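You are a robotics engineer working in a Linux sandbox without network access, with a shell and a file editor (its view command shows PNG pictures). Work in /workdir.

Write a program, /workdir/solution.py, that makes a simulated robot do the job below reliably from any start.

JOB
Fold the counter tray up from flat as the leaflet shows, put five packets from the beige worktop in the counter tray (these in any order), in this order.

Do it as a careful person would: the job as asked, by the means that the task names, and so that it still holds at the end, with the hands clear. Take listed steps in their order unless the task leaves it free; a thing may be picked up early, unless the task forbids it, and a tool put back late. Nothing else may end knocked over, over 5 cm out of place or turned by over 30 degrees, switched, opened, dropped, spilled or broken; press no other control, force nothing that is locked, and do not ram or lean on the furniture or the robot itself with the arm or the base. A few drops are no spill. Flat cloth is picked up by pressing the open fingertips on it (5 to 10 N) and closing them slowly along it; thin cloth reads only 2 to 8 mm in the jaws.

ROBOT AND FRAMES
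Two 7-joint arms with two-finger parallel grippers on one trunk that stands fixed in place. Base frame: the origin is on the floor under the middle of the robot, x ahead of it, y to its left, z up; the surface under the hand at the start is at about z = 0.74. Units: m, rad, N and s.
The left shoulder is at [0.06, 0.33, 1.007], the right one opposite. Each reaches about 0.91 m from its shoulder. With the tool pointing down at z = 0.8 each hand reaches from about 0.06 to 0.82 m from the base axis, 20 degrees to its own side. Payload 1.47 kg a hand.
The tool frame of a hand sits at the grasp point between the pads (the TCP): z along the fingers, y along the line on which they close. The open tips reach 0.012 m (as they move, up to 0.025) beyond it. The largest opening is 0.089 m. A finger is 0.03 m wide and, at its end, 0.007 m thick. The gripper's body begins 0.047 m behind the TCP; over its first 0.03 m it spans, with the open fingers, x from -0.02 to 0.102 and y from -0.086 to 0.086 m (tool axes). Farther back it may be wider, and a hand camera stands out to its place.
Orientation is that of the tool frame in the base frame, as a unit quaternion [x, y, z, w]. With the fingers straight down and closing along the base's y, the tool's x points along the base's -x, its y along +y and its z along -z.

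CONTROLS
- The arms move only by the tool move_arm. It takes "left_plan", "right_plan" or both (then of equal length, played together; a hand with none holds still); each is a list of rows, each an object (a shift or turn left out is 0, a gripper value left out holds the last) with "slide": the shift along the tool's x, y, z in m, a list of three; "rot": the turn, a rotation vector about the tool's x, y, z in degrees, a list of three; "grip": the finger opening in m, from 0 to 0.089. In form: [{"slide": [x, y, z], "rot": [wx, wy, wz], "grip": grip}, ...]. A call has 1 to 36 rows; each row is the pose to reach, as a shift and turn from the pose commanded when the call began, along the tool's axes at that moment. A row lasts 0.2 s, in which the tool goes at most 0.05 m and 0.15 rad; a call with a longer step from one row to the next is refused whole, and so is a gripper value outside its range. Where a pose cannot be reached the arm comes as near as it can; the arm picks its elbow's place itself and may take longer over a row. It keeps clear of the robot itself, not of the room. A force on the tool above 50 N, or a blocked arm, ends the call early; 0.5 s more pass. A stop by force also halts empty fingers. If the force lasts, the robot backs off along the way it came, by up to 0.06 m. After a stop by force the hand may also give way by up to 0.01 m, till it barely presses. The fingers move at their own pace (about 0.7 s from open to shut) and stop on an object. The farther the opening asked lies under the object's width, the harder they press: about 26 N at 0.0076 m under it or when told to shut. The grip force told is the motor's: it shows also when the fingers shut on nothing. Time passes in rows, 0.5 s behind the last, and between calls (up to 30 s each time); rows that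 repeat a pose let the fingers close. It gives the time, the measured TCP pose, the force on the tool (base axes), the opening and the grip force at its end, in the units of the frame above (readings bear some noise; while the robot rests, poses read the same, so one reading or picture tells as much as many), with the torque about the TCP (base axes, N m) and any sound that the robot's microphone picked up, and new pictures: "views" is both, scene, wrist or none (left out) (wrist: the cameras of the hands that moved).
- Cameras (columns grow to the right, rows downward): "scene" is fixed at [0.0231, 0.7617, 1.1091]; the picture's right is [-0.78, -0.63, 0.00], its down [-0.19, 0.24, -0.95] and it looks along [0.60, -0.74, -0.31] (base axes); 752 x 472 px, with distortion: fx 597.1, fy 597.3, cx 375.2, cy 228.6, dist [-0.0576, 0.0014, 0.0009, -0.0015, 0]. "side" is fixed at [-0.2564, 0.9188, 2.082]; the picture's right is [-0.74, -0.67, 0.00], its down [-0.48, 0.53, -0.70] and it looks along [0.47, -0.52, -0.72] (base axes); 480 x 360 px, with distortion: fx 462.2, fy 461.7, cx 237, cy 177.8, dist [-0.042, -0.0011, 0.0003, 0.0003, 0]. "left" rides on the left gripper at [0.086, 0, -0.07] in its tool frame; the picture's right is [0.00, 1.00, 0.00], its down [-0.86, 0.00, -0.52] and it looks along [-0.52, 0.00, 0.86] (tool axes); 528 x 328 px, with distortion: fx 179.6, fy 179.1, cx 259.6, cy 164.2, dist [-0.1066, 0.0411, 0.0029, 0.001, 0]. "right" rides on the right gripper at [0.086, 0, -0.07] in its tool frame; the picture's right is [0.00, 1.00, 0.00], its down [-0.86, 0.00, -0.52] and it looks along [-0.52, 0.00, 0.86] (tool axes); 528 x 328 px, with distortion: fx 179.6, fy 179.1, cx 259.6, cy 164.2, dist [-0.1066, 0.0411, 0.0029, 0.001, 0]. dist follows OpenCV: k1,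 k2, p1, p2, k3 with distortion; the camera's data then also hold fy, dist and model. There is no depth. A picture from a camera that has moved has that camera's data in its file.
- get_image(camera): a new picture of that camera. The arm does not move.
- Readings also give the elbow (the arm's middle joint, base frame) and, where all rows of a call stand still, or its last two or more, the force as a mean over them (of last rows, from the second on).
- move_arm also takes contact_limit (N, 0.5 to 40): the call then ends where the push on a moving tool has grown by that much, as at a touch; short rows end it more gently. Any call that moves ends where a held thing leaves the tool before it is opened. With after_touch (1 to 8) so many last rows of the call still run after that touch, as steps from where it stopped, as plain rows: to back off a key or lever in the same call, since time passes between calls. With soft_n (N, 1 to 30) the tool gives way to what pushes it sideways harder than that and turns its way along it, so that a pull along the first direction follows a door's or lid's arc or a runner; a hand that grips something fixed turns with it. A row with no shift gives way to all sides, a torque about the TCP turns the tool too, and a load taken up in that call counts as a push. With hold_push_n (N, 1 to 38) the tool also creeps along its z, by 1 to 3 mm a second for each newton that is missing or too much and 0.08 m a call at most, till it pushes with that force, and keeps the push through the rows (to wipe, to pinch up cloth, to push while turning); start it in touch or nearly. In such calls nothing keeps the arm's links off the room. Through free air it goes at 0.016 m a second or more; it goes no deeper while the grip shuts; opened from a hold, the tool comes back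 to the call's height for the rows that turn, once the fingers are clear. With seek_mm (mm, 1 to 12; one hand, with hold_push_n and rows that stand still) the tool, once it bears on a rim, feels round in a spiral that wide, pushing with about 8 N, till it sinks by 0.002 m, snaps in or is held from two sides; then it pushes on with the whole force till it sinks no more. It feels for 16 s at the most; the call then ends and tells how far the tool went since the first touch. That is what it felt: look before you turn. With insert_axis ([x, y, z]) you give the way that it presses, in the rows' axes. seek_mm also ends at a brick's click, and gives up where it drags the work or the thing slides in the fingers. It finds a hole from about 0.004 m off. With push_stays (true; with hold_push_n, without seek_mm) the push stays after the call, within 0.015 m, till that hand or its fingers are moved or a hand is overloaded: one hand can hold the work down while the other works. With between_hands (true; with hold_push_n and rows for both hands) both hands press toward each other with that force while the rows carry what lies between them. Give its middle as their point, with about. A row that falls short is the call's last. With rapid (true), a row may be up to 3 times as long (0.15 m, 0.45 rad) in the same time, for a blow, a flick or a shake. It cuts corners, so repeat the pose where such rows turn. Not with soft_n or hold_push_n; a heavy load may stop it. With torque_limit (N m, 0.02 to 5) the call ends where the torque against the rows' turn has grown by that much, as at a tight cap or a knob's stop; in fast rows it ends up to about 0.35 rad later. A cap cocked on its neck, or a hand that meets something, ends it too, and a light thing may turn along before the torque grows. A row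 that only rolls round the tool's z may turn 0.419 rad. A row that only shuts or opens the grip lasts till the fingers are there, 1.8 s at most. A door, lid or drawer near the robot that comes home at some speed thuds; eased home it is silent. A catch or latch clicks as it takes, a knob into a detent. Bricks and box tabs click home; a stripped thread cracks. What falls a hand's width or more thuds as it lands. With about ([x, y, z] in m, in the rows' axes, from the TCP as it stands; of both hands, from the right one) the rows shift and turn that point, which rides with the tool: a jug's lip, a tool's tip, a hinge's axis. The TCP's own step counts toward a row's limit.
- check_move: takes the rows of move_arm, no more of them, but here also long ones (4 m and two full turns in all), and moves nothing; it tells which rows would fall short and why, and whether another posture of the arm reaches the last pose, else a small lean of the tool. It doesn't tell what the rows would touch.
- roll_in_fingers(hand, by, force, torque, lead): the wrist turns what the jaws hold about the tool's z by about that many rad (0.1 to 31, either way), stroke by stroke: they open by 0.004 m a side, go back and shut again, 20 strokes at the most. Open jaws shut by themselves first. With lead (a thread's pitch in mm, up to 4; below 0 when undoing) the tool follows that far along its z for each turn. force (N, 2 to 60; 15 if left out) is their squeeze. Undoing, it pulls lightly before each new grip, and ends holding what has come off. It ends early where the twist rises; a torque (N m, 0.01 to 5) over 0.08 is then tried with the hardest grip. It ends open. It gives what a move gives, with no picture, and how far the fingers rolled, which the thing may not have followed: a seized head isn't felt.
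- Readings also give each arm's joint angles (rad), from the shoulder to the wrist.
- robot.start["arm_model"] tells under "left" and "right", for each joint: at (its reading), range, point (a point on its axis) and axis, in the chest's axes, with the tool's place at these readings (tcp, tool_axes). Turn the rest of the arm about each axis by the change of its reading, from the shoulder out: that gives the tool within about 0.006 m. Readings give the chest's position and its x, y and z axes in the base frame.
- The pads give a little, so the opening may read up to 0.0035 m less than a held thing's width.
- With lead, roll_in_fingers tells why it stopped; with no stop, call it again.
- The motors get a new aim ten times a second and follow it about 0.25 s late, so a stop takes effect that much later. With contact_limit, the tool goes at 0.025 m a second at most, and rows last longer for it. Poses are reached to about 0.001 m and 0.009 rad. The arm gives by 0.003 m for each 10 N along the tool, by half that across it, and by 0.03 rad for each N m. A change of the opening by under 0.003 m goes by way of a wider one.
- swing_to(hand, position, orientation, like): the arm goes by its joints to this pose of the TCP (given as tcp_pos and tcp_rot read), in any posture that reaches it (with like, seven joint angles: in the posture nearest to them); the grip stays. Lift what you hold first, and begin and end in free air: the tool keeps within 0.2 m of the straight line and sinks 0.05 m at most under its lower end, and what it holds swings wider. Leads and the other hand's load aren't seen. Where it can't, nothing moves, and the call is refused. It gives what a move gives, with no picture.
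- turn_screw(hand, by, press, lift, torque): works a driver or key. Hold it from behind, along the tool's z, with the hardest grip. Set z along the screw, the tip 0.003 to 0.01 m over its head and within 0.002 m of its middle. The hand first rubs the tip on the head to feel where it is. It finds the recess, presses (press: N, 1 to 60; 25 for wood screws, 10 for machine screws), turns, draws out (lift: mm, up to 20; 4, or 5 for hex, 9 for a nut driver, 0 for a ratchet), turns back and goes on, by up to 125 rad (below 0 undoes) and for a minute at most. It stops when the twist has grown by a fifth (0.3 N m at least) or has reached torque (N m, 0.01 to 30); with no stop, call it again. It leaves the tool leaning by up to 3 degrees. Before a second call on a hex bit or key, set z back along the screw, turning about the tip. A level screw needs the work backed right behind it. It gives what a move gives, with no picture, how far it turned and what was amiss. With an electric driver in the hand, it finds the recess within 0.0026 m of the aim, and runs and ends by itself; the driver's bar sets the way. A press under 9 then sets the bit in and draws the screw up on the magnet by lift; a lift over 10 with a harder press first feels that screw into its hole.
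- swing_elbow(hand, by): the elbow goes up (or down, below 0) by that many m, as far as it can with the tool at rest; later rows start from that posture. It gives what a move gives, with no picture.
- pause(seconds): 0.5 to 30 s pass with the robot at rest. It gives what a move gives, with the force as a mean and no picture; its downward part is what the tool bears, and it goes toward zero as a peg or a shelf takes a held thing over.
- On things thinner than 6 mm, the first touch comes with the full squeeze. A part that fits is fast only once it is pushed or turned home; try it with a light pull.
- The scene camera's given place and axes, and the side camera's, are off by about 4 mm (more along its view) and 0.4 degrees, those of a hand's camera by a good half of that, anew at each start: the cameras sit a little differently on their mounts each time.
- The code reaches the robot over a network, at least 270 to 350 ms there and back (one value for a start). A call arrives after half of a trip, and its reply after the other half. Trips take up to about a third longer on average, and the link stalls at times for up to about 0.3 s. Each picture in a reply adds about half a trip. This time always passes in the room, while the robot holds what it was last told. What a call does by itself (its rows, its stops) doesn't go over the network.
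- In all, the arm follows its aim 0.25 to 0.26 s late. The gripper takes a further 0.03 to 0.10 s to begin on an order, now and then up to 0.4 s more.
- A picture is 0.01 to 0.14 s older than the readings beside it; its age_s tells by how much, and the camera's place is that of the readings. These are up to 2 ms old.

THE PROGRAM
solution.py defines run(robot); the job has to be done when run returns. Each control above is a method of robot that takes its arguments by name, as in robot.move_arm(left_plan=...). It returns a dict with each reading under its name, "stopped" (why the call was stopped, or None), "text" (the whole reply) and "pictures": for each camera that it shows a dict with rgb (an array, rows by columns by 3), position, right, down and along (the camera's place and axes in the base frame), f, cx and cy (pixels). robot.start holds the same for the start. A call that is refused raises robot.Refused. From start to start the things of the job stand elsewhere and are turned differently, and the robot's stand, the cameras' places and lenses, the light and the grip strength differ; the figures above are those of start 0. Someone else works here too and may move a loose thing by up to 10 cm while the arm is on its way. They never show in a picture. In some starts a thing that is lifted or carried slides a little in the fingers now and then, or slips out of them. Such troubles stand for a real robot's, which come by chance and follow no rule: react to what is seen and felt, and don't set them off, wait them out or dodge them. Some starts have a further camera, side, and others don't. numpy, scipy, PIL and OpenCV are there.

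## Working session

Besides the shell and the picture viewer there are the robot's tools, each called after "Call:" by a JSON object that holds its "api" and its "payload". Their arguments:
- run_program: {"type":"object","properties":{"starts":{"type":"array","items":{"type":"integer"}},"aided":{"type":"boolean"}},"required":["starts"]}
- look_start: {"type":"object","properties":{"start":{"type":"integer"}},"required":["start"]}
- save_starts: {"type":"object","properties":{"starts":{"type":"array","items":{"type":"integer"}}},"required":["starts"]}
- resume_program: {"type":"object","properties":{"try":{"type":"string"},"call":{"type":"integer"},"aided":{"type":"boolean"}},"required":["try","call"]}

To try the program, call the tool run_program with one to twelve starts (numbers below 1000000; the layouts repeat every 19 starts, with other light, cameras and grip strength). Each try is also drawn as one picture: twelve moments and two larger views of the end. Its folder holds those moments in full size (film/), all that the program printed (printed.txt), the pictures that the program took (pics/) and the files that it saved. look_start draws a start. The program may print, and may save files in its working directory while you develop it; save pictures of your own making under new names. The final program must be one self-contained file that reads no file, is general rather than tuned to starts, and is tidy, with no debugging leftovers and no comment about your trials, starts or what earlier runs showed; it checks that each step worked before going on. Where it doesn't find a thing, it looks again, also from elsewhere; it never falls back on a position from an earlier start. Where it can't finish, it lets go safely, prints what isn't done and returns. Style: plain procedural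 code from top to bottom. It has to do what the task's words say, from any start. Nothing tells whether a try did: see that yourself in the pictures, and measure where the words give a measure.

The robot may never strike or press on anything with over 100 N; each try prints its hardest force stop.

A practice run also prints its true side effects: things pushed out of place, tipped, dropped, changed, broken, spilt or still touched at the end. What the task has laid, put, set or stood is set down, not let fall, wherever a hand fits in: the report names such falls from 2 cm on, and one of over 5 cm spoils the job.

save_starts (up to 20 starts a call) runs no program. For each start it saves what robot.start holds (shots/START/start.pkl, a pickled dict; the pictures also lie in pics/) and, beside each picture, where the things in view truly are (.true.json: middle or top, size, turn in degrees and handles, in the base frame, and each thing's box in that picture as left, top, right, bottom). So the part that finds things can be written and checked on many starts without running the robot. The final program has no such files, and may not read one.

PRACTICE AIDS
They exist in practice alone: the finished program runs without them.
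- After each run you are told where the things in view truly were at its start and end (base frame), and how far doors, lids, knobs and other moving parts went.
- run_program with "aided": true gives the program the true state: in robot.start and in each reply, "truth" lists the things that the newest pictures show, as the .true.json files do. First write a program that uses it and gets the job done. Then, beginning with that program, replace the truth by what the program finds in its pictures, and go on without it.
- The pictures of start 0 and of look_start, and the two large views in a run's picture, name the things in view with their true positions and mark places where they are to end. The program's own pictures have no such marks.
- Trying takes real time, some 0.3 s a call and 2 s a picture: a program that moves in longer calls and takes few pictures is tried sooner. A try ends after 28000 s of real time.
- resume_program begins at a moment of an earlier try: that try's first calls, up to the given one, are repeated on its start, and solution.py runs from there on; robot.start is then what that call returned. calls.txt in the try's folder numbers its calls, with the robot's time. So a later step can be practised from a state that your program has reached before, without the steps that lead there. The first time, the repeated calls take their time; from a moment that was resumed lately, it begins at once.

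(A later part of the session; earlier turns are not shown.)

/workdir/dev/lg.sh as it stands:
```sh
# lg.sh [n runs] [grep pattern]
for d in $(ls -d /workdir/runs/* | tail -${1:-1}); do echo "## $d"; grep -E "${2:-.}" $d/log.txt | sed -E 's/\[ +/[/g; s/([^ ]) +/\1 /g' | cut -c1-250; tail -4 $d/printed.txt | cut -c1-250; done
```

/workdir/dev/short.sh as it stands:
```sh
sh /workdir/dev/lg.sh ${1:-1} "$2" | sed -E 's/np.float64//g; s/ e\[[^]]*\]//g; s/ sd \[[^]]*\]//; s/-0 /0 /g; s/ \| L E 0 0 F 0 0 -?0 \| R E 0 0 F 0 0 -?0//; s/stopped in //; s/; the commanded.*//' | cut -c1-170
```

Call:
{"api": "run_program", "payload": {"starts": [22,20,28,32,37,25,33,19], "aided": true}}

```text
start 22: the program ran to its end; ended at 787 s after 370 calls; force stops 0; side effects: none; picture: runs/093_start22/film.png
truly, at the start (base frame, m): counter tray middle [0.597, 0.04, 0.741], turned -113.0 degrees; packet middle [0.455, 0.416, 0.76], turned -97.0 degrees; counter tray inside top [0.6, 0.039, 0.743], turned -113.0 degrees; packet middle [0.553, 0.355, 0.76], turned -106.0 degrees; packet middle [0.565, -0.295, 0.76], turned -85.0 degrees; packet middle [0.472, -0.268, 0.76], turned -111.0 degrees; packet middle [0.695, 0.38, 0.76], turned -88.0 degrees; counter tray right front ear middle [0.432, -0.091, 0.741], turned to 0.0 degrees (shut 90.0, open 0.0); counter tray right wall top middle [0.516, -0.154, 0.741], turned to 0.0 degrees (shut 90.0, open 0.0); counter tray right inner wall middle [0.505, -0.181, 0.741], turned to 0.0 degrees (shut 90.0, open 0.0); counter tray right outer wall middle [0.527, -0.126, 0.741], turned to 0.0 degrees (shut 90.0, open 0.0); counter tray right back ear middle [0.62, -0.169, 0.741], turned to 0.0 degrees (shut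 90.0, open 0.0); counter tray front wall middle [0.502, 0.08, 0.741], turned to 0.0 degrees (shut 90.0, open 0.0); counter tray back wall middle [0.692, 0.0, 0.741], turned to 0.0 degrees (shut 90.0, open 0.0); counter tray left front ear middle [0.574, 0.249, 0.741], turned to 0.0 degrees (shut 90.0, open 0.0); counter tray left outer wall middle [0.666, 0.206, 0.741], turned to 0.0 degrees (shut 90.0, open 0.0)
truly, at the end (base frame, m): counter tray middle [0.519, 0.027, 0.741], turned -114.0 degrees; packet middle [0.473, -0.006, 0.763], turned -24.0 degrees; counter tray inside top [0.523, 0.025, 0.743], turned -114.0 degrees; packet middle [0.504, -0.073, 0.763], turned -25.0 degrees; packet middle [0.545, 0.013, 0.763], turned 156.0 degrees; packet middle [0.514, 0.081, 0.763], turned 156.0 degrees; packet middle [0.584, 0.1, 0.763], turned 155.0 degrees; counter tray left wall top middle [0.581, 0.164, 0.794], turned to 93.6 degrees (shut 90.0, open 0.0); counter tray right wall top middle [0.457, -0.11, 0.794], turned to 93.7 degrees (shut 90.0, open 0.0); counter tray left outer wall middle [0.582, 0.167, 0.768], turned to 89.5 degrees (shut 90.0, open 0.0); counter tray right outer wall middle [0.456, -0.113, 0.768], turned to 89.5 degrees (shut 90.0, open 0.0); counter tray left inner wall middle [0.58, 0.16, 0.768], turned to 85.6 degrees (shut 90.0, open 0.0); counter tray right inner wall middle [0.459, -0.107, 0.768], turned to 85.5 degrees (shut 90.0, open 0.0); counter tray left back ear middle [0.621, 0.145, 0.769], turned to 89.6 degrees (shut 90.0, open 0.0); counter tray left front ear middle [0.541, 0.182, 0.769], turned to 89.6 degrees (shut 90.0, open 0.0); counter tray right back ear middle [0.497, -0.128, 0.769], turned to 89.6 degrees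 (shut 90.0, open 0.0)
truly, parts that move: counter tray right front ear turns from 90 (shut) to 0 (open) degrees: 0 at the start, -18.9 to 152.5 on the way, 89.6 at the end; counter tray right wall top turns from 90 (shut) to 0 (open) degrees: 0 at the start, 0 to 97.8 on the way, 93.7 at the end; counter tray right inner wall turns from 90 (shut) to 0 (open) degrees: 0 at the start, 0 to 108.3 on the way, 85.5 at the end; counter tray right outer wall turns from 90 (shut) to 0 (open) degrees: 0 at the start, 0 to 90.5 on the way, 89.5 at the end; counter tray right back ear turns from 90 (shut) to 0 (open) degrees: 0 at the start, -24.3 to 158.9 on the way, 89.6 at the end; counter tray front wall turns from 90 (shut) to 0 (open) degrees: 0 at the start, 0 to 144.4 on the way, 86.3 at the end; counter tray back wall turns from 90 (shut) to 0 (open) degrees: 0 at the start, 0 to 146.4 on the way, 86.4 at the end; counter tray left front ear turns from 90 (shut) to 0 (open) degrees: 0 at the start, -18.9 to 149 on the way, 89.6 at the end
The tray is folded and locked, and five packets lie in it.

start 20: the program ran to its end; ended at 800 s after 388 calls; force stops 0; side effects: none; picture: runs/093_start20/film.png
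truly, at the start (base frame, m): counter tray middle [0.637, 0.084, 0.741], turned -128.0 degrees; packet middle [0.708, 0.395, 0.76], turned -71.0 degrees; counter tray inside top [0.641, 0.081, 0.743], turned -128.0 degrees; packet middle [0.62, -0.347, 0.76], turned -93.0 degrees; packet middle [0.595, 0.408, 0.76], turned -118.0 degrees; packet middle [0.502, -0.229, 0.76], turned -59.0 degrees; packet middle [0.51, 0.39, 0.76], turned -82.0 degrees; counter tray right inner wall middle [0.489, -0.104, 0.741], turned to 0.0 degrees (shut 90.0, open 0.0); counter tray right wall top middle [0.508, -0.081, 0.741], turned to 0.0 degrees (shut 90.0, open 0.0); counter tray right outer wall middle [0.526, -0.058, 0.741], turned to 0.0 degrees (shut 90.0, open 0.0); counter tray right front ear middle [0.443, 0.002, 0.741], turned to 0.0 degrees (shut 90.0, open 0.0); counter tray right back ear middle [0.603, -0.124, 0.741], turned to 0.0 degrees (shut 90.0, open 0.0); counter tray front wall middle [0.556, 0.147, 0.741], turned to 0.0 degrees (shut 90.0, open 0.0); counter tray left front ear middle [0.672, 0.291, 0.741], turned to 0.0 degrees (shut 90.0, open 0.0); counter tray left outer wall middle [0.749, 0.225, 0.741], turned to 0.0 degrees (shut 90.0, open 0.0); counter tray back wall middle [0.718, 0.02, 0.741], turned to 0.0 degrees (shut 90.0, open 0.0)
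truly, at the end (base frame, m): counter tray middle [0.55, -0.044, 0.741], turned -96.0 degrees; packet middle [0.518, -0.091, 0.763], turned -6.0 degrees; counter tray inside top [0.554, -0.045, 0.743], turned -96.0 degrees; packet middle [0.568, -0.145, 0.763], turned -7.0 degrees; packet middle [0.578, -0.049, 0.763], turned 174.0 degrees; packet middle [0.528, 0.01, 0.763], turned 164.0 degrees; packet middle [0.586, 0.049, 0.763], turned 174.0 degrees; counter tray right wall top middle [0.534, -0.194, 0.794], turned to 94.2 degrees (shut 90.0, open 0.0); counter tray left wall top middle [0.567, 0.105, 0.794], turned to 93.9 degrees (shut 90.0, open 0.0); counter tray right outer wall middle [0.533, -0.197, 0.768], turned to 89.5 degrees (shut 90.0, open 0.0); counter tray left outer wall middle [0.567, 0.108, 0.768], turned to 89.5 degrees (shut 90.0, open 0.0); counter tray right inner wall middle [0.534, -0.19, 0.768], turned to 85.0 degrees (shut 90.0, open 0.0); counter tray left inner wall middle [0.566, 0.101, 0.768], turned to 85.3 degrees (shut 90.0, open 0.0); counter tray right front ear middle [0.49, -0.189, 0.769], turned to 89.6 degrees (shut 90.0, open 0.0); counter tray left back ear middle [0.61, 0.1, 0.769], turned to 89.6 degrees (shut 90.0, open 0.0); counter tray right back ear middle [0.577, -0.199, 0.769], turned to 89.6 degrees (shut 90.0, open 0.0)
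truly, parts that move: counter tray right inner wall turns from 90 (shut) to 0 (open) degrees: 0 at the start, 0 to 108.7 on the way, 85 at the end; counter tray right wall top turns from 90 (shut) to 0 (open) degrees: 0 at the start, 0 to 98 on the way, 94.2 at the end; counter tray right outer wall turns from 90 (shut) to 0 (open) degrees: 0 at the start, 0 to 90.5 on the way, 89.5 at the end; counter tray right front ear turns from 90 (shut) to 0 (open) degrees: 0 at the start, -21 to 153.4 on the way, 89.6 at the end; counter tray right back ear turns from 90 (shut) to 0 (open) degrees: 0 at the start, -23.7 to 156.2 on the way, 89.6 at the end; counter tray front wall turns from 90 (shut) to 0 (open) degrees: 0 at the start, 0 to 145.2 on the way, 86.1 at the end; counter tray left front ear turns from 90 (shut) to 0 (open) degrees: 0 at the start, -21 to 150.7 on the way, 89.6 at the end; counter tray left outer wall turns from 90 (shut) to 0 (open) degrees: 0 at the start, -0.1 to 92.6 on the way, 89.5 at the end
The tray is folded and locked, and five packets lie in it.

start 28: the program ran to its end; ended at 1223 s after 587 calls; force stops 3, the hardest at 50 N; side effects: none; picture: runs/093_start28/film.png
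truly, at the start (base frame, m): counter tray middle [0.517, 0.157, 0.741], turned 77.0 degrees; packet middle [0.472, -0.281, 0.76], turned -61.0 degrees; counter tray inside top [0.513, 0.158, 0.743], turned 77.0 degrees; packet middle [0.525, 0.501, 0.76], turned -109.0 degrees; packet middle [0.646, -0.246, 0.76], turned -52.0 degrees; packet middle [0.398, 0.465, 0.76], turned -90.0 degrees; packet middle [0.679, 0.47, 0.76], turned -63.0 degrees; counter tray right back ear middle [0.458, 0.359, 0.741], turned to 0.0 degrees (shut 90.0, open 0.0); counter tray right inner wall middle [0.569, 0.39, 0.741], turned to 0.0 degrees (shut 90.0, open 0.0); counter tray right wall top middle [0.563, 0.362, 0.741], turned to 0.0 degrees (shut 90.0, open 0.0); counter tray right outer wall middle [0.556, 0.332, 0.741], turned to 0.0 degrees (shut 90.0, open 0.0); counter tray left front ear middle [0.576, -0.045, 0.741], turned to 0.0 degrees (shut 90.0, open 0.0); counter tray left outer wall middle [0.477, -0.019, 0.741], turned to 0.0 degrees (shut 90.0, open 0.0); counter tray left wall top middle [0.471, -0.048, 0.741], turned to 0.0 degrees (shut 90.0, open 0.0); counter tray left inner wall middle [0.464, -0.077, 0.741], turned to 0.0 degrees (shut 90.0, open 0.0); counter tray right front ear middle [0.656, 0.314, 0.741], turned to 0.0 degrees (shut 90.0, open 0.0)
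truly, at the end (base frame, m): counter tray middle [0.47, 0.111, 0.741], turned 70.0 degrees; packet middle [0.472, -0.281, 0.76], turned -61.0 degrees; counter tray inside top [0.466, 0.113, 0.743], turned 70.0 degrees; packet middle [0.525, 0.501, 0.76], turned -109.0 degrees; packet middle [0.646, -0.246, 0.76], turned -52.0 degrees; packet middle [0.398, 0.465, 0.76], turned -90.0 degrees; packet middle [0.679, 0.47, 0.76], turned -63.0 degrees; counter tray right wall top middle [0.522, 0.252, 0.794], turned to 94.1 degrees (shut 90.0, open 0.0); counter tray left inner wall middle [0.398, -0.083, 0.794], turned to 23.7 degrees (shut 90.0, open 0.0); counter tray right inner wall middle [0.521, 0.249, 0.768], turned to 85.1 degrees (shut 90.0, open 0.0); counter tray right outer wall middle [0.523, 0.255, 0.768], turned to 89.5 degrees (shut 90.0, open 0.0); counter tray left wall top middle [0.399, -0.08, 0.765], turned to 39.7 degrees (shut 90.0, open 0.0); counter tray right back ear middle [0.483, 0.267, 0.766], turned to 89.7 degrees (shut 90.0, open 0.0); counter tray right front ear middle [0.561, 0.238, 0.766], turned to 89.7 degrees (shut 90.0, open 0.0); counter tray left outer wall middle [0.408, -0.055, 0.752], turned to 22.9 degrees (shut 90.0, open 0.0); counter tray left back ear middle [0.379, -0.016, 0.766], turned to 87.9 degrees (shut 90.0, open 0.0)
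truly, parts that move: counter tray right back ear turns from 90 (shut) to 0 (open) degrees: 0 at the start, -19.9 to 151.1 on the way, 89.7 at the end; counter tray right inner wall turns from 90 (shut) to 0 (open) degrees: 0 at the start, 0 to 108.8 on the way, 85.1 at the end; counter tray right wall top turns from 90 (shut) to 0 (open) degrees: 0 at the start, 0 to 98.1 on the way, 94.1 at the end; counter tray right outer wall turns from 90 (shut) to 0 (open) degrees: 0 at the start, -0.1 to 92.3 on the way, 89.5 at the end; counter tray left front ear turns from 90 (shut) to 0 (open) degrees: 0 at the start, -23.4 to 157 on the way, 91.2 at the end; counter tray left outer wall turns from 90 (shut) to 0 (open) degrees: 0 at the start, 0 to 90.5 on the way, 22.9 at the end; counter tray left wall top turns from 90 (shut) to 0 (open) degrees: 0 at the start, 0 to 78.2 on the way, 39.7 at the end; counter tray left inner wall turns from 90 (shut) to 0 (open) degrees: 0 at the start, 0 to 57.3 on the way, 23.7 at the end
Stopped: something was in the hand's way. Not done: roll the right end over and lock it; put five packets in the tray.

start 32: the program ran to its end; ended at 1098 s after 538 calls; force stops 0; side effects: none; picture: runs/093_start32/film.png
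truly, at the start (base frame, m): counter tray middle [0.585, 0.008, 0.741], turned -91.0 degrees; packet middle [0.463, 0.286, 0.76], turned -81.0 degrees; counter tray inside top [0.589, 0.008, 0.743], turned -91.0 degrees; packet middle [0.654, -0.437, 0.76], turned -61.0 degrees; packet middle [0.458, -0.302, 0.76], turned -79.0 degrees; packet middle [0.541, 0.342, 0.76], turned -91.0 degrees; packet middle [0.735, 0.294, 0.76], turned -80.0 degrees; counter tray left front ear middle [0.487, 0.194, 0.741], turned to 0.0 degrees (shut 90.0, open 0.0); counter tray right front ear middle [0.48, -0.174, 0.741], turned to 0.0 degrees (shut 90.0, open 0.0); counter tray left wall top middle [0.589, 0.218, 0.741], turned to 0.0 degrees (shut 90.0, open 0.0); counter tray left outer wall middle [0.589, 0.188, 0.741], turned to 0.0 degrees (shut 90.0, open 0.0); counter tray left inner wall middle [0.59, 0.247, 0.741], turned to 0.0 degrees (shut 90.0, open 0.0); counter tray right outer wall middle [0.581, -0.172, 0.741], turned to 0.0 degrees (shut 90.0, open 0.0); counter tray right wall top middle [0.581, -0.202, 0.741], turned to 0.0 degrees (shut 90.0, open 0.0); counter tray right inner wall middle [0.58, -0.231, 0.741], turned to 0.0 degrees (shut 90.0, open 0.0); counter tray left back ear middle [0.69, 0.19, 0.741], turned to 0.0 degrees (shut 90.0, open 0.0)
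truly, at the end (base frame, m): counter tray middle [0.485, 0.03, 0.741], turned -79.0 degrees; packet middle [0.45, 0.073, 0.763], turned -169.0 degrees; counter tray inside top [0.489, 0.031, 0.743], turned -79.0 degrees; packet middle [0.494, 0.129, 0.763], turned -169.0 degrees; packet middle [0.504, 0.034, 0.762], turned -170.0 degrees; packet middle [0.467, -0.02, 0.763], turned 11.0 degrees; packet middle [0.531, -0.058, 0.763], turned 11.0 degrees; counter tray right wall top middle [0.513, -0.117, 0.794], turned to 94.6 degrees (shut 90.0, open 0.0); counter tray left wall top middle [0.457, 0.178, 0.794], turned to 93.8 degrees (shut 90.0, open 0.0); counter tray right outer wall middle [0.514, -0.12, 0.768], turned to 89.5 degrees (shut 90.0, open 0.0); counter tray left outer wall middle [0.457, 0.181, 0.768], turned to 89.5 degrees (shut 90.0, open 0.0); counter tray right inner wall middle [0.513, -0.113, 0.768], turned to 84.6 degrees (shut 90.0, open 0.0); counter tray left inner wall middle [0.458, 0.174, 0.768], turned to 85.5 degrees (shut 90.0, open 0.0); counter tray right front ear middle [0.47, -0.125, 0.769], turned to 89.6 degrees (shut 90.0, open 0.0); counter tray left front ear middle [0.414, 0.17, 0.769], turned to 89.6 degrees (shut 90.0, open 0.0); counter tray left back ear middle [0.498, 0.186, 0.766], turned to 89.7 degrees (shut 90.0, open 0.0)
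truly, parts that move: counter tray left front ear turns from 90 (shut) to 0 (open) degrees: 0 at the start, -18.1 to 148.2 on the way, 89.6 at the end; counter tray right front ear turns from 90 (shut) to 0 (open) degrees: 0 at the start, -18.1 to 153.6 on the way, 89.6 at the end; counter tray left wall top turns from 90 (shut) to 0 (open) degrees: 0 at the start, 0 to 93.9 on the way, 93.8 at the end; counter tray left outer wall turns from 90 (shut) to 0 (open) degrees: 0 at the start, -0.1 to 90.5 on the way, 89.5 at the end; counter tray left inner wall turns from 90 (shut) to 0 (open) degrees: 0 at the start, 0 to 110.2 on the way, 85.5 at the end; counter tray right outer wall turns from 90 (shut) to 0 (open) degrees: 0 at the start, -0.1 to 90.5 on the way, 89.5 at the end; counter tray right wall top turns from 90 (shut) to 0 (open) degrees: 0 at the start, 0 to 94.6 on the way, 94.6 at the end; counter tray right inner wall turns from 90 (shut) to 0 (open) degrees: 0 at the start, 0 to 109.1 on the way, 84.6 at the end
The tray is folded and locked, and five packets lie in it.

start 37: the program ran to its end; ended at 1109 s after 551 calls; force stops 0; side effects: none; picture: runs/093_start37/film.png
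truly, at the start (base frame, m): counter tray middle [0.645, 0.074, 0.741], turned -81.0 degrees; packet middle [0.513, -0.34, 0.76], turned -123.0 degrees; counter tray inside top [0.649, 0.074, 0.743], turned -81.0 degrees; packet middle [0.79, -0.3, 0.76], turned -54.0 degrees; packet middle [0.625, 0.406, 0.76], turned -96.0 degrees; packet middle [0.821, 0.397, 0.76], turned -79.0 degrees; packet middle [0.477, 0.433, 0.76], turned -96.0 degrees; counter tray right front ear middle [0.572, -0.124, 0.741], turned to 0.0 degrees (shut 90.0, open 0.0); counter tray front wall middle [0.543, 0.058, 0.741], turned to 0.0 degrees (shut 90.0, open 0.0); counter tray left front ear middle [0.516, 0.24, 0.741], turned to 0.0 degrees (shut 90.0, open 0.0); counter tray right outer wall middle [0.672, -0.104, 0.741], turned to 0.0 degrees (shut 90.0, open 0.0); counter tray right wall top middle [0.677, -0.134, 0.741], turned to 0.0 degrees (shut 90.0, open 0.0); counter tray left inner wall middle [0.608, 0.31, 0.741], turned to 0.0 degrees (shut 90.0, open 0.0); counter tray right inner wall middle [0.681, -0.163, 0.741], turned to 0.0 degrees (shut 90.0, open 0.0); counter tray left wall top middle [0.613, 0.281, 0.741], turned to 0.0 degrees (shut 90.0, open 0.0); counter tray left outer wall middle [0.617, 0.252, 0.741], turned to 0.0 degrees (shut 90.0, open 0.0)
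truly, at the end (base frame, m): counter tray middle [0.55, 0.096, 0.741], turned -89.0 degrees; packet middle [0.524, 0.144, 0.763], turned -178.0 degrees; counter tray inside top [0.554, 0.096, 0.743], turned -89.0 degrees; packet middle [0.575, 0.192, 0.763], turned -179.0 degrees; packet middle [0.522, 0.05, 0.763], turned 2.0 degrees; packet middle [0.577, 0.095, 0.763], turned -175.0 degrees; packet middle [0.581, 0.001, 0.763], turned 2.0 degrees; counter tray right wall top middle [0.553, -0.054, 0.794], turned to 94.0 degrees (shut 90.0, open 0.0); counter tray left wall top middle [0.547, 0.246, 0.794], turned to 94.6 degrees (shut 90.0, open 0.0); counter tray right outer wall middle [0.553, -0.057, 0.768], turned to 89.5 degrees (shut 90.0, open 0.0); counter tray left outer wall middle [0.547, 0.25, 0.768], turned to 89.5 degrees (shut 90.0, open 0.0); counter tray right inner wall middle [0.553, -0.05, 0.768], turned to 85.3 degrees (shut 90.0, open 0.0); counter tray right front ear middle [0.509, -0.055, 0.769], turned to 89.6 degrees (shut 90.0, open 0.0); counter tray left inner wall middle [0.547, 0.243, 0.768], turned to 84.6 degrees (shut 90.0, open 0.0); counter tray right back ear middle [0.596, -0.053, 0.768], turned to 89.6 degrees (shut 90.0, open 0.0); counter tray left front ear middle [0.503, 0.245, 0.769], turned to 89.6 degrees (shut 90.0, open 0.0)
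truly, parts that move: counter tray right front ear turns from 90 (shut) to 0 (open) degrees: 0 at the start, -17.7 to 152.8 on the way, 89.6 at the end; counter tray front wall turns from 90 (shut) to 0 (open) degrees: 0 at the start, 0 to 143.9 on the way, 86 at the end; counter tray left front ear turns from 90 (shut) to 0 (open) degrees: 0 at the start, -17.7 to 147.2 on the way, 89.6 at the end; counter tray right outer wall turns from 90 (shut) to 0 (open) degrees: 0 at the start, 0 to 90.5 on the way, 89.5 at the end; counter tray right wall top turns from 90 (shut) to 0 (open) degrees: 0 at the start, 0 to 98.6 on the way, 94 at the end; counter tray left inner wall turns from 90 (shut) to 0 (open) degrees: 0 at the start, 0 to 110.5 on the way, 84.6 at the end; counter tray right inner wall turns from 90 (shut) to 0 (open) degrees: 0 at the start, 0 to 109.5 on the way, 85.3 at the end; counter tray left wall top turns from 90 (shut) to 0 (open) degrees: 0 at the start, -1.4 to 97.7 on the way, 94.6 at the end
The tray is folded and locked, and five packets lie in it.

start 25: the program ran to its end; ended at 817 s after 385 calls; force stops 0; side effects: none; picture: runs/093_start25/film.png
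truly, at the start (base frame, m): counter tray middle [0.536, 0.137, 0.741], turned -79.0 degrees; packet middle [0.454, -0.243, 0.76], turned -64.0 degrees; counter tray inside top [0.54, 0.138, 0.743], turned -79.0 degrees; packet middle [0.539, 0.466, 0.76], turned -92.0 degrees; packet middle [0.449, 0.505, 0.76], turned -79.0 degrees; packet middle [0.614, -0.205, 0.76], turned -91.0 degrees; packet middle [0.71, 0.428, 0.76], turned -111.0 degrees; counter tray right outer wall middle [0.57, -0.04, 0.741], turned to 0.0 degrees (shut 90.0, open 0.0); counter tray right wall top middle [0.575, -0.069, 0.741], turned to 0.0 degrees (shut 90.0, open 0.0); counter tray right inner wall middle [0.581, -0.098, 0.741], turned to 0.0 degrees (shut 90.0, open 0.0); counter tray right front ear middle [0.47, -0.063, 0.741], turned to 0.0 degrees (shut 90.0, open 0.0); counter tray right back ear middle [0.67, -0.025, 0.741], turned to 0.0 degrees (shut 90.0, open 0.0); counter tray left inner wall middle [0.491, 0.372, 0.741], turned to 0.0 degrees (shut 90.0, open 0.0); counter tray left wall top middle [0.496, 0.343, 0.741], turned to 0.0 degrees (shut 90.0, open 0.0); counter tray left outer wall middle [0.502, 0.314, 0.741], turned to 0.0 degrees (shut 90.0, open 0.0); counter tray left front ear middle [0.401, 0.299, 0.741], turned to 0.0 degrees (shut 90.0, open 0.0)
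truly, at the end (base frame, m): counter tray middle [0.498, 0.123, 0.741], turned -78.0 degrees; packet middle [0.491, 0.024, 0.763], turned -78.0 degrees; counter tray inside top [0.502, 0.124, 0.743], turned -78.0 degrees; packet middle [0.522, 0.131, 0.763], turned -168.0 degrees; packet middle [0.457, 0.171, 0.763], turned -173.0 degrees; packet middle [0.543, 0.063, 0.763], turned -76.0 degrees; packet middle [0.504, 0.223, 0.763], turned -168.0 degrees; counter tray left wall top middle [0.467, 0.27, 0.794], turned to 91.0 degrees (shut 90.0, open 0.0); counter tray right wall top middle [0.528, -0.024, 0.794], turned to 94.4 degrees (shut 90.0, open 0.0); counter tray left outer wall middle [0.466, 0.273, 0.768], turned to 89.4 degrees (shut 90.0, open 0.0); counter tray right outer wall middle [0.529, -0.027, 0.768], turned to 89.5 degrees (shut 90.0, open 0.0); counter tray left inner wall middle [0.468, 0.266, 0.768], turned to 88.2 degrees (shut 90.0, open 0.0); counter tray right inner wall middle [0.527, -0.02, 0.768], turned to 84.8 degrees (shut 90.0, open 0.0); counter tray left back ear middle [0.51, 0.279, 0.769], turned to 89.6 degrees (shut 90.0, open 0.0); counter tray left front ear middle [0.424, 0.261, 0.769], turned to 89.6 degrees (shut 90.0, open 0.0); counter tray right back ear middle [0.571, -0.015, 0.769], turned to 89.6 degrees (shut 90.0, open 0.0)
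truly, parts that move: counter tray right outer wall turns from 90 (shut) to 0 (open) degrees: 0 at the start, 0 to 90.5 on the way, 89.5 at the end; counter tray right wall top turns from 90 (shut) to 0 (open) degrees: 0 at the start, 0 to 97.8 on the way, 94.4 at the end; counter tray right inner wall turns from 90 (shut) to 0 (open) degrees: 0 at the start, 0 to 109.5 on the way, 84.8 at the end; counter tray right front ear turns from 90 (shut) to 0 (open) degrees: 0 at the start, -21.3 to 153.6 on the way, 89.6 at the end; counter tray right back ear turns from 90 (shut) to 0 (open) degrees: 0 at the start, -27.8 to 156.1 on the way, 89.6 at the end; counter tray left inner wall turns from 90 (shut) to 0 (open) degrees: 0 at the start, 0 to 109.6 on the way, 88.2 at the end; counter tray left wall top turns from 90 (shut) to 0 (open) degrees: 0 at the start, 0 to 91.3 on the way, 91 at the end; counter tray left outer wall turns from 90 (shut) to 0 (open) degrees: 0 at the start, -0.1 to 92.2 on the way, 89.4 at the end
The tray is folded and locked, and five packets lie in it.

start 33: the program ran to its end; ended at 841 s after 398 calls; force stops 0; side effects: none; picture: runs/093_start33/film.png
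truly, at the start (base frame, m): counter tray middle [0.482, 0.109, 0.741], turned -89.0 degrees; packet middle [0.669, 0.262, 0.76], turned -88.0 degrees; counter tray inside top [0.486, 0.109, 0.743], turned -89.0 degrees; packet middle [0.52, 0.41, 0.76], turned -94.0 degrees; packet middle [0.458, -0.248, 0.76], turned -70.0 degrees; packet middle [0.593, -0.199, 0.76], turned -125.0 degrees; packet middle [0.441, 0.435, 0.76], turned -73.0 degrees; counter tray right inner wall middle [0.486, -0.13, 0.741], turned to 0.0 degrees (shut 90.0, open 0.0); counter tray right wall top middle [0.485, -0.101, 0.741], turned to 0.0 degrees (shut 90.0, open 0.0); counter tray right outer wall middle [0.485, -0.071, 0.741], turned to 0.0 degrees (shut 90.0, open 0.0); counter tray right front ear middle [0.383, -0.077, 0.741], turned to 0.0 degrees (shut 90.0, open 0.0); counter tray left wall top middle [0.478, 0.319, 0.741], turned to 0.0 degrees (shut 90.0, open 0.0); counter tray left outer wall middle [0.478, 0.289, 0.741], turned to 0.0 degrees (shut 90.0, open 0.0); counter tray left front ear middle [0.377, 0.291, 0.741], turned to 0.0 degrees (shut 90.0, open 0.0); counter tray left inner wall middle [0.477, 0.348, 0.741], turned to 0.0 degrees (shut 90.0, open 0.0); counter tray right back ear middle [0.587, -0.074, 0.741], turned to 0.0 degrees (shut 90.0, open 0.0)
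truly, at the end (base frame, m): counter tray middle [0.464, 0.106, 0.741], turned -82.0 degrees; packet middle [0.428, 0.157, 0.763], turned -176.0 degrees; counter tray inside top [0.468, 0.106, 0.743], turned -82.0 degrees; packet middle [0.506, 0.013, 0.763], turned 8.0 degrees; packet middle [0.478, 0.204, 0.763], turned -172.0 degrees; packet middle [0.488, 0.113, 0.763], turned -177.0 degrees; packet middle [0.446, 0.056, 0.763], turned 8.0 degrees; counter tray right wall top middle [0.485, -0.043, 0.794], turned to 94.2 degrees (shut 90.0, open 0.0); counter tray left wall top middle [0.443, 0.254, 0.794], turned to 93.1 degrees (shut 90.0, open 0.0); counter tray right outer wall middle [0.486, -0.046, 0.768], turned to 89.5 degrees (shut 90.0, open 0.0); counter tray left outer wall middle [0.443, 0.258, 0.768], turned to 89.5 degrees (shut 90.0, open 0.0); counter tray right inner wall middle [0.485, -0.039, 0.768], turned to 85.0 degrees (shut 90.0, open 0.0); counter tray left inner wall middle [0.444, 0.251, 0.768], turned to 86.1 degrees (shut 90.0, open 0.0); counter tray right front ear middle [0.442, -0.049, 0.769], turned to 89.6 degrees (shut 90.0, open 0.0); counter tray right back ear middle [0.529, -0.037, 0.769], turned to 89.6 degrees (shut 90.0, open 0.0); counter tray left back ear middle [0.486, 0.26, 0.769], turned to 89.6 degrees (shut 90.0, open 0.0)
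truly, parts that move: counter tray right inner wall turns from 90 (shut) to 0 (open) degrees: 0 at the start, 0 to 109.6 on the way, 85 at the end; counter tray right wall top turns from 90 (shut) to 0 (open) degrees: 0 at the start, 0 to 98.5 on the way, 94.2 at the end; counter tray right outer wall turns from 90 (shut) to 0 (open) degrees: 0 at the start, 0 to 90.5 on the way, 89.5 at the end; counter tray right front ear turns from 90 (shut) to 0 (open) degrees: 0 at the start, -23.4 to 148.9 on the way, 89.6 at the end; counter tray left wall top turns from 90 (shut) to 0 (open) degrees: 0 at the start, 0 to 94.7 on the way, 93.1 at the end; counter tray left outer wall turns from 90 (shut) to 0 (open) degrees: 0 at the start, 0 to 92 on the way, 89.5 at the end; counter tray left front ear turns from 90 (shut) to 0 (open) degrees: 0 at the start, -23.4 to 149.3 on the way, 89.6 at the end; counter tray left inner wall turns from 90 (shut) to 0 (open) degrees: 0 at the start, 0 to 110.3 on the way, 86.1 at the end
The tray is folded and locked, and five packets lie in it.

start 19: the program ran to its end; ended at 780 s after 365 calls; force stops 0; side effects: none; picture: runs/093_start19/film.png
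truly, at the start (base frame, m): counter tray middle [0.541, 0.069, 0.741], turned -105.0 degrees; packet middle [0.403, 0.381, 0.76], turned -115.0 degrees; counter tray inside top [0.545, 0.068, 0.743], turned -105.0 degrees; packet middle [0.627, 0.394, 0.76], turned -93.0 degrees; packet middle [0.685, -0.355, 0.76], turned -86.0 degrees; packet middle [0.532, -0.255, 0.76], turned -89.0 degrees; packet middle [0.523, 0.405, 0.76], turned -85.0 degrees; counter tray right wall top middle [0.486, -0.133, 0.741], turned to 0.0 degrees (shut 90.0, open 0.0); counter tray right outer wall middle [0.494, -0.104, 0.741], turned to 0.0 degrees (shut 90.0, open 0.0); counter tray right inner wall middle [0.478, -0.162, 0.741], turned to 0.0 degrees (shut 90.0, open 0.0); counter tray right front ear middle [0.395, -0.082, 0.741], turned to 0.0 degrees (shut 90.0, open 0.0); counter tray right back ear middle [0.591, -0.135, 0.741], turned to 0.0 degrees (shut 90.0, open 0.0); counter tray left front ear middle [0.491, 0.274, 0.741], turned to 0.0 degrees (shut 90.0, open 0.0); counter tray front wall middle [0.441, 0.096, 0.741], turned to 0.0 degrees (shut 90.0, open 0.0); counter tray left outer wall middle [0.588, 0.243, 0.741], turned to 0.0 degrees (shut 90.0, open 0.0); counter tray left wall top middle [0.596, 0.272, 0.741], turned to 0.0 degrees (shut 90.0, open 0.0)
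truly, at the end (base frame, m): counter tray middle [0.485, 0.06, 0.741], turned -113.0 degrees; packet middle [0.441, 0.028, 0.763], turned -23.0 degrees; counter tray inside top [0.488, 0.058, 0.743], turned -113.0 degrees; packet middle [0.546, 0.135, 0.763], turned 157.0 degrees; packet middle [0.509, 0.049, 0.763], turned 157.0 degrees; packet middle [0.476, 0.112, 0.763], turned 157.0 degrees; packet middle [0.471, -0.04, 0.763], turned -23.0 degrees; counter tray right wall top middle [0.426, -0.079, 0.794], turned to 94.8 degrees (shut 90.0, open 0.0); counter tray left wall top middle [0.544, 0.198, 0.794], turned to 94.0 degrees (shut 90.0, open 0.0); counter tray right outer wall middle [0.424, -0.082, 0.768], turned to 89.5 degrees (shut 90.0, open 0.0); counter tray left outer wall middle [0.545, 0.201, 0.768], turned to 89.5 degrees (shut 90.0, open 0.0); counter tray right inner wall middle [0.427, -0.075, 0.768], turned to 84.4 degrees (shut 90.0, open 0.0); counter tray left inner wall middle [0.542, 0.194, 0.768], turned to 85.2 degrees (shut 90.0, open 0.0); counter tray right back ear middle [0.466, -0.096, 0.769], turned to 89.6 degrees (shut 90.0, open 0.0); counter tray left back ear middle [0.584, 0.18, 0.769], turned to 89.6 degrees (shut 90.0, open 0.0); counter tray right front ear middle [0.385, -0.061, 0.769], turned to 89.6 degrees (shut 90.0, open 0.0)
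truly, parts that move: counter tray right wall top turns from 90 (shut) to 0 (open) degrees: 0 at the start, 0 to 98.4 on the way, 94.8 at the end; counter tray right outer wall turns from 90 (shut) to 0 (open) degrees: 0 at the start, 0 to 90.5 on the way, 89.5 at the end; counter tray right inner wall turns from 90 (shut) to 0 (open) degrees: 0 at the start, 0 to 109.7 on the way, 84.4 at the end; counter tray right front ear turns from 90 (shut) to 0 (open) degrees: 0 at the start, -16.7 to 148.8 on the way, 89.6 at the end; counter tray right back ear turns from 90 (shut) to 0 (open) degrees: 0 at the start, -27.8 to 156 on the way, 89.6 at the end; counter tray left front ear turns from 90 (shut) to 0 (open) degrees: 0 at the start, -16.7 to 147.6 on the way, 89.6 at the end; counter tray front wall turns from 90 (shut) to 0 (open) degrees: 0 at the start, -0.1 to 143.6 on the way, 86.3 at the end; counter tray left outer wall turns from 90 (shut) to 0 (open) degrees: 0 at the start, 0 to 92.2 on the way, 89.5 at the end
The tray is folded and locked, and five packets lie in it.
```

```bash
cd /workdir && sh dev/short.sh 8 'STOP.*(limit|left the)|FAIL|== (fill)|REACH|NOFIT|inside|stock'
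```

```text
## /workdir/runs/093_start19
  inside 5 [-1 -1 0] [1 -1 1] [-2 -2 0] [-2 3 -17] [0 -3 -3]
== fill_tray W 86 86 | L E 90 90 F 90 94 85 | R E 90 90 F 90 95 84 call 364 t=775
The tray is folded and locked, and five packets lie in it.
## /workdir/runs/093_start20
      STOP 248 row 11 (left hand): the held thing left the tool
  inside 5 [0 3 -1] [2 1 -10] [1 3 1] [-1 -3 1] [0 -2 -1]
== fill_tray W 86 86 | L E 90 90 F 90 94 85 | R E 90 90 F 90 94 85 call 387 t=795
The tray is folded and locked, and five packets lie in it.
## /workdir/runs/093_start22
  inside 5 [2 2 0] [1 0 5] [-2 0 -6] [-1 3 -2] [-2 1 13]
== fill_tray W 86 86 | L E 90 90 F 90 94 86 | R E 90 90 F 90 94 86 call 369 t=782
The tray is folded and locked, and five packets lie in it.
## /workdir/runs/093_start25
FAILED 299 the fingers closed on no packet [('fill_tray', 1237), ('stow', 1218), ('pick', 1062)] W 86 86 | L E 90 90 F 89 91 88 | R E 90 90 F 90 94 85
  inside 1 [-11 -6 5]
  stock 1 [612 -247 -1] [455 -241 26] [526 370 -2] [451 504 9]
  inside 5 [-2 -1 -2] [0 -4 0] [-2 0 -2] [-1 2 1] [1 -1 2]
== fill_tray W 86 86 | L E 90 90 F 89 91 88 | R E 90 90 F 90 94 85 call 384 t=812
The tray is folded and locked, and five packets lie in it.
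## /workdir/runs/093_start28
      STOP 45 row 5 (left hand): the force on the tool passed its limit at 50 N (the readings are from after the stop)
FAILED 45 row 5 (left hand): the force on the tool passed its limit at 50 N (the readings are from after the stop)
  stock 0 [398 464 0] [473 -279 30] [525 499 -20] [643 -247 39] [682 469 27]
      STOP 94 row 6 (left hand): the force on the tool passed its limit at 50 N (the readings are from after the stop) (hand on the o
FAILED 94 row 6 (left hand): the force on the tool passed its limit at 50 N (the readings are from after the stop) (hand on the other arm)
  stock 0 [399 464 0] [473 -279 30] [524 499 -20] [648 -243 37] [681 469 27]
      STOP 367 row 11 (left hand): the force on the tool passed its limit at 50 N (the readings are from after the stop); the commande
FAILED 368 row 11 (left hand): the force on the tool passed its limit at 50 N (the readings are from after the stop)
  stock 0 [473 -279 30] [397 464 1] [525 499 -19] [642 -248 36] [682 470 28]
FAILED 415 the tabs did not click [('fold_end', 982)] W 86 86 | L E 90 90 F 90 94 85 | R E 92 92 F 23 39 24 tilt 1
  stock 0 [473 -279 30] [396 464 1] [526 499 -20] [642 -248 37] [682 469 28]
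FAILED 464 the tabs did not click [('fold_end', 982)] W 91 91 | L E 90 90 F 90 94 85 | R E 89 88 F 23 40 24
  stock 0 [396 464 2] [473 -279 30] [525 499 -19] [642 -247 36] [682 469 28]
FAILED 510 the tabs did not click [('fold_end', 982)] W 91 91 | L E 90 90 F 90 94 85 | R E 88 88 F 23 40 24
  stock 0 [399 463 0] [473 -279 30] [525 499 -20] [642 -247 36] [682 469 27]
FAILED 559 the tabs did not click [('fold_end', 982)] W 91 91 | L E 90 90 F 90 94 85 | R E 89 88 F 23 40 24
  stock 0 [398 464 0] [473 -279 30] [524 499 -19] [642 -248 36] [682 469 28]
FAILED 584 something was in the hand's way [('make_room', 1164), ('slide_tray', 1145), ('flank', 805), ('lower', 574)] W 91 91 | L E 90 90 F 90 94 85 | R E 89 89 F 23 40 
Stopped: something was in the hand's way. Not done: roll the right end over and lock it; put five packets in the tray.
## /workdir/runs/093_start32
      STOP 102 row 2 (right hand): the held thing left the tool
      STOP 124 row 6 (right hand): the held thing left the tool
      STOP 158 row 4 (right hand): the held thing left the tool
FAILED 206 something was in the hand's way [('fold_ears', 888), ('lower', 574)] W 82 86 | L E -25 -7 F 0 0 0 | R E -32 -7 F 0 0 -0
  stock 0 [460 -300 12] [569 399 0] [420 405 7] [738 295 10] [650 -436 27]
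FAILED 300 the tabs did not click [('fold_end', 982)] W 87 86 | L E 88 86 F 0 0 0 | R E 92 89 F 0 0 -0
  NOFIT 306 share 0.83 W 92 86 | L E 88 86 F 0 0 0 | R E 92 89 F 0 0 -0
  stock 0 [460 -300 12] [576 399 -1] [420 405 7] [738 294 10] [653 -436 32]
      STOP 425 row 9 (left hand): the held thing left the tool
FAILED 428 a packet slipped out of the fingers [('fill_tray', 1237), ('stow', 1222), ('set_down', 1073)] W 91 86 | L E 90 90 F 90 94 85 | R E 90 90 F 90 95 85
  inside 0
  stock 0 [460 -300 12] [576 399 -1] [419 405 7] [653 -436 33] [738 264 -90]
  inside 5 [-1 -1 -1] [-8 -4 -2] [1 1 2] [-1 0 -1] [-1 3 -1]
== fill_tray W 91 86 | L E 90 90 F 90 94 86 | R E 90 90 F 90 95 85 call 537 t=1093
The tray is folded and locked, and five packets lie in it.
## /workdir/runs/093_start33
FAILED 328 the fingers closed on no packet [('fill_tray', 1237), ('stow', 1218), ('pick', 1062)] W 86 86 | L E 90 90 F 90 93 86 | R E 90 90 F 90 94 85
  inside 2 [0 3 0] [1 -2 0]
  stock 2 [533 501 -2] [461 -274 22] [442 495 17]
  inside 5 [1 -2 0] [-4 3 -2] [0 3 -1] [6 2 0] [1 -3 0]
== fill_tray W 86 86 | L E 90 90 F 90 93 86 | R E 90 90 F 90 94 85 call 397 t=836
The tray is folded and locked, and five packets lie in it.
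## /workdir/runs/093_start37
FAILED 28 the fingers closed on no packet [('make_room', 1160), ('g', 1366), ('park', 1103), ('pick', 1062)] W ? 0 | L E 0 0 F 0 0 0 | R E ? 0 F 0 0 0
  stock 0 [514 -337 -32] [627 446 -5] [788 -296 38] [825 395 10] [517 378 -15]
FAILED 288 the tabs did not click [('fold_end', 982)] W 82 81 | L E 90 83 F 0 -1 11 | R E 91 89 F 0 0 0
  stock 0 [515 -337 -31] [626 446 -5] [788 -297 40] [825 396 11] [529 488 -16]
FAILED 415 something was in the hand's way [('fill_tray', 1229), ('g', 1366), ('park', 1103), ('pick', 1058)] W 89 86 | L E 90 90 F 90 95 85 | R E 90 90 F 90 94 85
  inside 0
  stock 0 [514 -337 -31] [626 446 -5] [712 -294 40] [826 396 12] [529 487 -17]
FAILED 442 something was in the hand's way [('fill_tray', 1229), ('g', 1366), ('park', 1103), ('pick', 1058)] W 89 86 | L E 90 90 F 90 95 85 | R E 90 90 F 90 94 85
  inside 0
  stock 0 [515 -337 -31] [626 446 -5] [712 -295 40] [826 396 11] [530 488 -18]
  inside 5 [0 1 1] [-2 -2 14] [0 -3 -5] [-1 0 11] [0 0 8]
== fill_tray W 89 86 | L E 90 90 F 90 95 85 | R E 90 90 F 90 94 85 call 550 t=1104
The tray is folded and locked, and five packets lie in it.
```

```bash
cd /workdir && L=runs/093_start28/log.txt; sed -E 's/\[ +/[/g; s/([^ ]) +/\1 /g; s/np.float64//g' $L | awk 'NR<=75' | cut -c1-210
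```

```text
survey [517 156 -13] err [-0.5 -0.8 0.4] mounts [1.1 0.6 -5.5 -0.5 -3.7 -0.6] [3.2 1.2 3.2 4.7 -3.6 1.9] packets [1 -2 -1] [2 -1 -1] [1 1 1] [-3 -1 -2] [0 -2 0]
== g W ? 0 | L E 0 0 F 0 0 0 | R E 0 0 F 0 0 0 call 13 t=26
  working place [475 130 -21] right
  located 16 [517 155 -13] err [-0.2 -1.8 0.4] share 1.00 sd [0.2 0.3 0.1] wall-1=0 wall1=0 || W ? 0 | L E 0 0 F 0 0 0 | R E 0 0 F 0 0 0
  confirmed err [0.3 -0.9 0.5] share 1.00 sd [0.2 0.3 0.1]
   20 lower:2 l e[-0.9 0.1 -0.2] f[1 0 1] g56.3/0 | r e[-0.2 0. -0.1] f[0 0 0] g56.3/0 
  felt {'r': (-0.9), 'l': (-1.0)}
   25 slide_tray:6 l e[4.5 0.4 1.6] f[6 0 3] g57.2/3 | r e[-4.2 0.7 0. ] f[-6 1 2] g57.9/4 
   26 slide_tray:8 l e[5.5 -0.1 0.8] f[7 0 1] g57.2/4 | r e[-3.3 -0.1 -1. ] f[-6 2 1] g57.7/2 
   27 slide_tray:8 l e[5.3 -0.5 1. ] f[6 -2 1] g57.2/3 | r e[-3.3 -0.3 -1. ] f[-6 1 1] g57.7/3 
   28 slide_tray:8 l e[5.4 -0.1 0.9] f[7 -1 1] g57.2/4 | r e[-3.2 -0.5 -0.7] f[-6 0 0] g57.7/3 
   29 slide_tray:9 l e[-0.3 -0.1 -0.2] f[1 0 -1] g55.5/0 | r e[-0.3 -1.3 0.5] f[0 0 1] g56.5/0 
  located 32 [475 131 -22] err [0.9 -0.2 0.3] share 0.99 sd [0.3 0.3 0.1] wall-1=0 wall1=0 || W ? 0 | L E 0 0 F 0 0 0 | R E 0 0 F 0 0 -0
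  working place [475 131 -22] right
  located 35 [475 131 -22] err [0.8 -0.3 0.3] share 0.99 sd [0.3 0.3 0.1] wall-1=0 wall1=0 || W ? 0 | L E 0 0 F 0 0 0 | R E 0 0 F 0 0 -0
== make_room W ? 0 | L E 0 0 F 0 0 0 | R E 0 0 F 0 0 -0 call 35 t=61
  confirmed err [1.4 1. 0.1] share 0.99 sd [0.5 1.2 0.1]
   39 lower:2 l e[-0.3 0.5 -0.7] f[0 1 -1] g55.5/0 | r e[-0.8 0.2 0.2] f[0 0 0] g56.5/0 
  felt {'r': (0.4), 'l': (0.9)}
   43 pry:7 l e[0.2 -0.4 0.1] f[-1 -3 6] g56.5/3 | r e[0.3 3.2 4.1] f[-1 2 4] g57.2/2 
   44 play:1 l e[-0.4 -7.7 -3.1] f[0 -15 4] g59.0/8 | r e[-2.6 19.3 9.2] f[0 19 9] g59.1/12 
      STOP 45 stopped in row 5 (left hand): the force on the tool passed its limit at 50 N (the readings are from after the stop); the commanded
   45 play:1 l e[1.6 7. 3.6] f[1 0 -1] g56.0/0 | r e[10.1 -5.8 -22.8] f[0 -1 3] g58.5/0 
FAILED 45 stopped in row 5 (left hand): the force on the tool passed its limit at 50 N (the readings are from after the stop); the commanded pose is now the measured one [('fold_walls', 861), ('pry', 820), ('pl
   now W 0 0 | L E 0 0 F 0 0 0 | R E 0 0 F 0 0 -0
   47 let_go:14 l e[0. -0.2 -0.6] f[1 -1 0] g55.7/0 
   48 let_go:14 r e[-0.6 1.2 1.3] f[1 0 -2] g59.5/0 
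  located 51 [450 151 -21] err [1.8 1.1 0.3] share 0.88 sd [0.5 0.5 0.1] ear-1-1=0 ear-11=-2 ear1-1=-1 ear11=1 inner-1=1 inner1=-4 outer-1=-3 outer1=4 top-1=0 top1=-4 wall-1=1 wall1=-2 || W 0 0 | L E 0 0 F 0 0 
  stock 0 [398 464 0] [473 -279 30] [525 499 -20] [643 -247 39] [682 469 27]
  working place [475 130 -21] right
  located 66 [449 151 -21] err [1.5 0.9 0.3] share 0.96 sd [0.3 0.3 0.1] wall-1=1 wall1=-2 || W 0 0 | L E 0 0 F 0 0 0 | R E 0 0 F 0 0 -0
  confirmed err [1.2 0.9 0.2] share 0.98 sd [0.2 0.3 0.1]
   70 lower:2 l e[0.3 -0.5 0.3] f[0 -1 0] g55.7/0 | r e[-0.6 -0.4 -0.9] f[-1 -1 0] g56.2/0 
  felt {'r': (0.5), 'l': (-0.9)}
   75 slide_tray:6 l e[5.5 0.1 1.9] f[8 1 2] g57.3/4 | r e[-3.3 -0.4 -1.4] f[-6 -1 2] g57.1/4 
   76 slide_tray:8 l e[4.9 -0.8 1.1] f[8 -1 2] g57.3/4 | r e[-4. -1. -2.] f[-7 -1 0] g57.6/4 
   77 slide_tray:8 l e[4.9 -0.6 1.2] f[7 0 0] g57.3/4 | r e[-4.3 -0.9 -2.3] f[-7 -1 2] g57.1/4 
   78 slide_tray:8 l e[5.2 -0.9 1. ] f[6 -2 2] g57.3/4 | r e[-3.8 -1.3 -2.6] f[-7 0 2] g57.1/4 
   79 slide_tray:9 l e[0.4 0.2 -0.1] f[0 1 1] g56.1/0 | r e[-0.1 0.5 -1.5] f[0 0 0] g55.6/0 
  located 82 [475 131 -21] err [0.9 0.8 -0.2] share 0.97 sd [0.3 0.3 0.1] wall-1=1 wall1=-2 || W 0 0 | L E 0 0 F 0 0 0 | R E 0 0 F 0 0 0
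  working place [475 131 -21] right
  located 85 [475 131 -21] err [1. 1.3 -0.2] share 0.96 sd [0.3 0.3 0.1] wall-1=1 wall1=-2 || W 0 0 | L E 0 0 F 0 0 0 | R E 0 0 F 0 0 0
  confirmed err [0.7 0.3 -0.4] share 0.99 sd [0.6 1.5 0.1]
   89 lower:2 l e[-0.4 0.1 0.3] f[0 1 0] g56.1/0 | r e[0.2 -0.6 -1.3] f[0 -1 0] g55.6/0 
  felt {'r': (2.1), 'l': (2.1)}
   92 pry:7 l e[0.2 -0.3 -0.4] f[0 0 1] g56.0/0 | r e[0.1 3.4 2.4] f[0 2 5] g56.6/2 
   93 play:1 l e[1.9 -8.2 -4.1] f[2 -16 -1] g58.8/8 | r e[-2.8 17.6 7.5] f[-1 17 7] g58.5/11 
      STOP 94 stopped in row 6 (left hand): the force on the tool passed its limit at 50 N (the readings are from after the stop) (hand on the o
   94 play:1 l e[1.1 9.9 5.1] f[-1 -3 4] g56.2/0 | r e[5.6 -10.6 -26. ] f[2 3 -2] g60.4/0 
FAILED 94 stopped in row 6 (left hand): the force on the tool passed its limit at 50 N (the readings are from after the stop) (hand on the other arm); the commanded pose is now the measured one [('fold_walls', 
   now W 2 0 | L E -0 1 F 0 0 0 | R E 0 0 F 0 0 0
   96 let_go:6 l e[0.1 -0.7 -1.4] f[1 0 0] g56.5/0 
   97 let_go:14 l e[-0.4 -0.3 -0.2] f[0 -2 0] g55.9/0 
   98 let_go:14 l e f[0 -3 3] g55.9/0 | r e[-0.7 0.9 -2.6] f[0 3 -3] g59.2/0 
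  located 101 [440 155 -21] err [1.3 0.4 -0.4] share 0.96 sd [0.4 0.5 0.1] ear-1-1=0 ear-11=-1 ear1-1=-0 ear11=1 inner-1=0 inner1=-6 outer-1=-2 outer1=6 top-1=-0 top1=-5 wall-1=1 wall1=1 || W 2 0 | L E -0 1 F 0
  stock 0 [399 464 0] [473 -279 30] [524 499 -20] [648 -243 37] [681 469 27]
  working place [475 130 -21] right
  located 116 [440 155 -21] err [1.1 0.1 -0.2] share 0.96 sd [0.3 0.3 0.1] wall-1=1 wall1=1 || W 2 0 | L E -0 1 F 0 0 0 | R E 0 0 F 0 0 0
  confirmed err [1.7 0.4 -0.4] share 0.95 sd [0.3 0.3 0.1]
   120 lower:2 l e[-0.4 -0.8 -2. ] f[1 -1 -1] g56.5/0 | r e[-0.2 -0.6 -1.4] f[0 0 0] g56.4/0 
  felt {'r': (0.6), 'l': (0.4)}
   124 slide_tray:6 l e[5.2 -0.7 0.4] f[8 0 2] g57.6/4 | r e[-3.5 0.4 -1.9] f[-6 1 4] g57.6/3 
   125 slide_tray:8 l e[5.3 -2. 0.2] f[6 -2 4] g57.6/4 | r e[-3.6 -1.5 -2.6] f[-6 -2 2] g57.6/3 
   126 slide_tray:8 l e[6. -2. -0.1] f[6 0 2] g57.6/4 | r e[-3.3 -0.5 -2.6] f[-6 0 0] g57.0/3 
   127 slide_tray:8 l e[5.7 -2.1 -0. ] f[6 -2 3] g57.6/4 | r e[-3.3 -1.1 -2.3] f[-6 -1 1] g57.6/3 
   128 slide_tray:9 l e[-0.2 -0.3 -1.9] f[-1 0 0] g56.2/0 | r e[-0.3 0.2 -2. ] f[0 0 0] g56.3/0 
  located 131 [474 132 -21] err [1.3 0.9 0.6] share 0.96 sd [0.3 0.3 0.1] wall-1=1 wall1=1 || W 2 0 | L E -0 1 F 0 0 0 | R E 0 0 F 0 0 0
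  working place [474 132 -21] right
  located 134 [474 132 -21] err [1.3 1. 0.6] share 0.96 sd [0.3 0.3 0.1] wall-1=1 wall1=1 || W 2 0 | L E -0 1 F 0 0 0 | R E 0 0 F 0 0 0
  confirmed err [1.3 0.7 0.4] share 0.99 sd [0.6 1.5 0.1]
   139 lower:2 l e[-0.4 -0.6 -1. ] f[0 1 0] g56.2/0 | r e[1. 0.6 2.6] f[0 1 0] g56.3/0 
  felt {'l': (0.8), 'r': (-0.8)}
   144 pry:7 l e[-0.1 -1.9 0.2] f[0 -4 8] g57.0/3 | r e[0.4 5.8 5.1] f[-1 4 7] g57.4/3 
   145 play:1 l e[0.9 -6.9 -2.5] f[0 -11 1] g58.2/6 | r e[-1.9 19.5 10.3] f[-1 16 10] g58.8/12 
   146 play:1 l e[2.4 -9.5 -2.8] f[3 -17 4] g59.1/9 | r e[-3.2 16.6 6. ] f[-2 16 5] g61.5/9 
```

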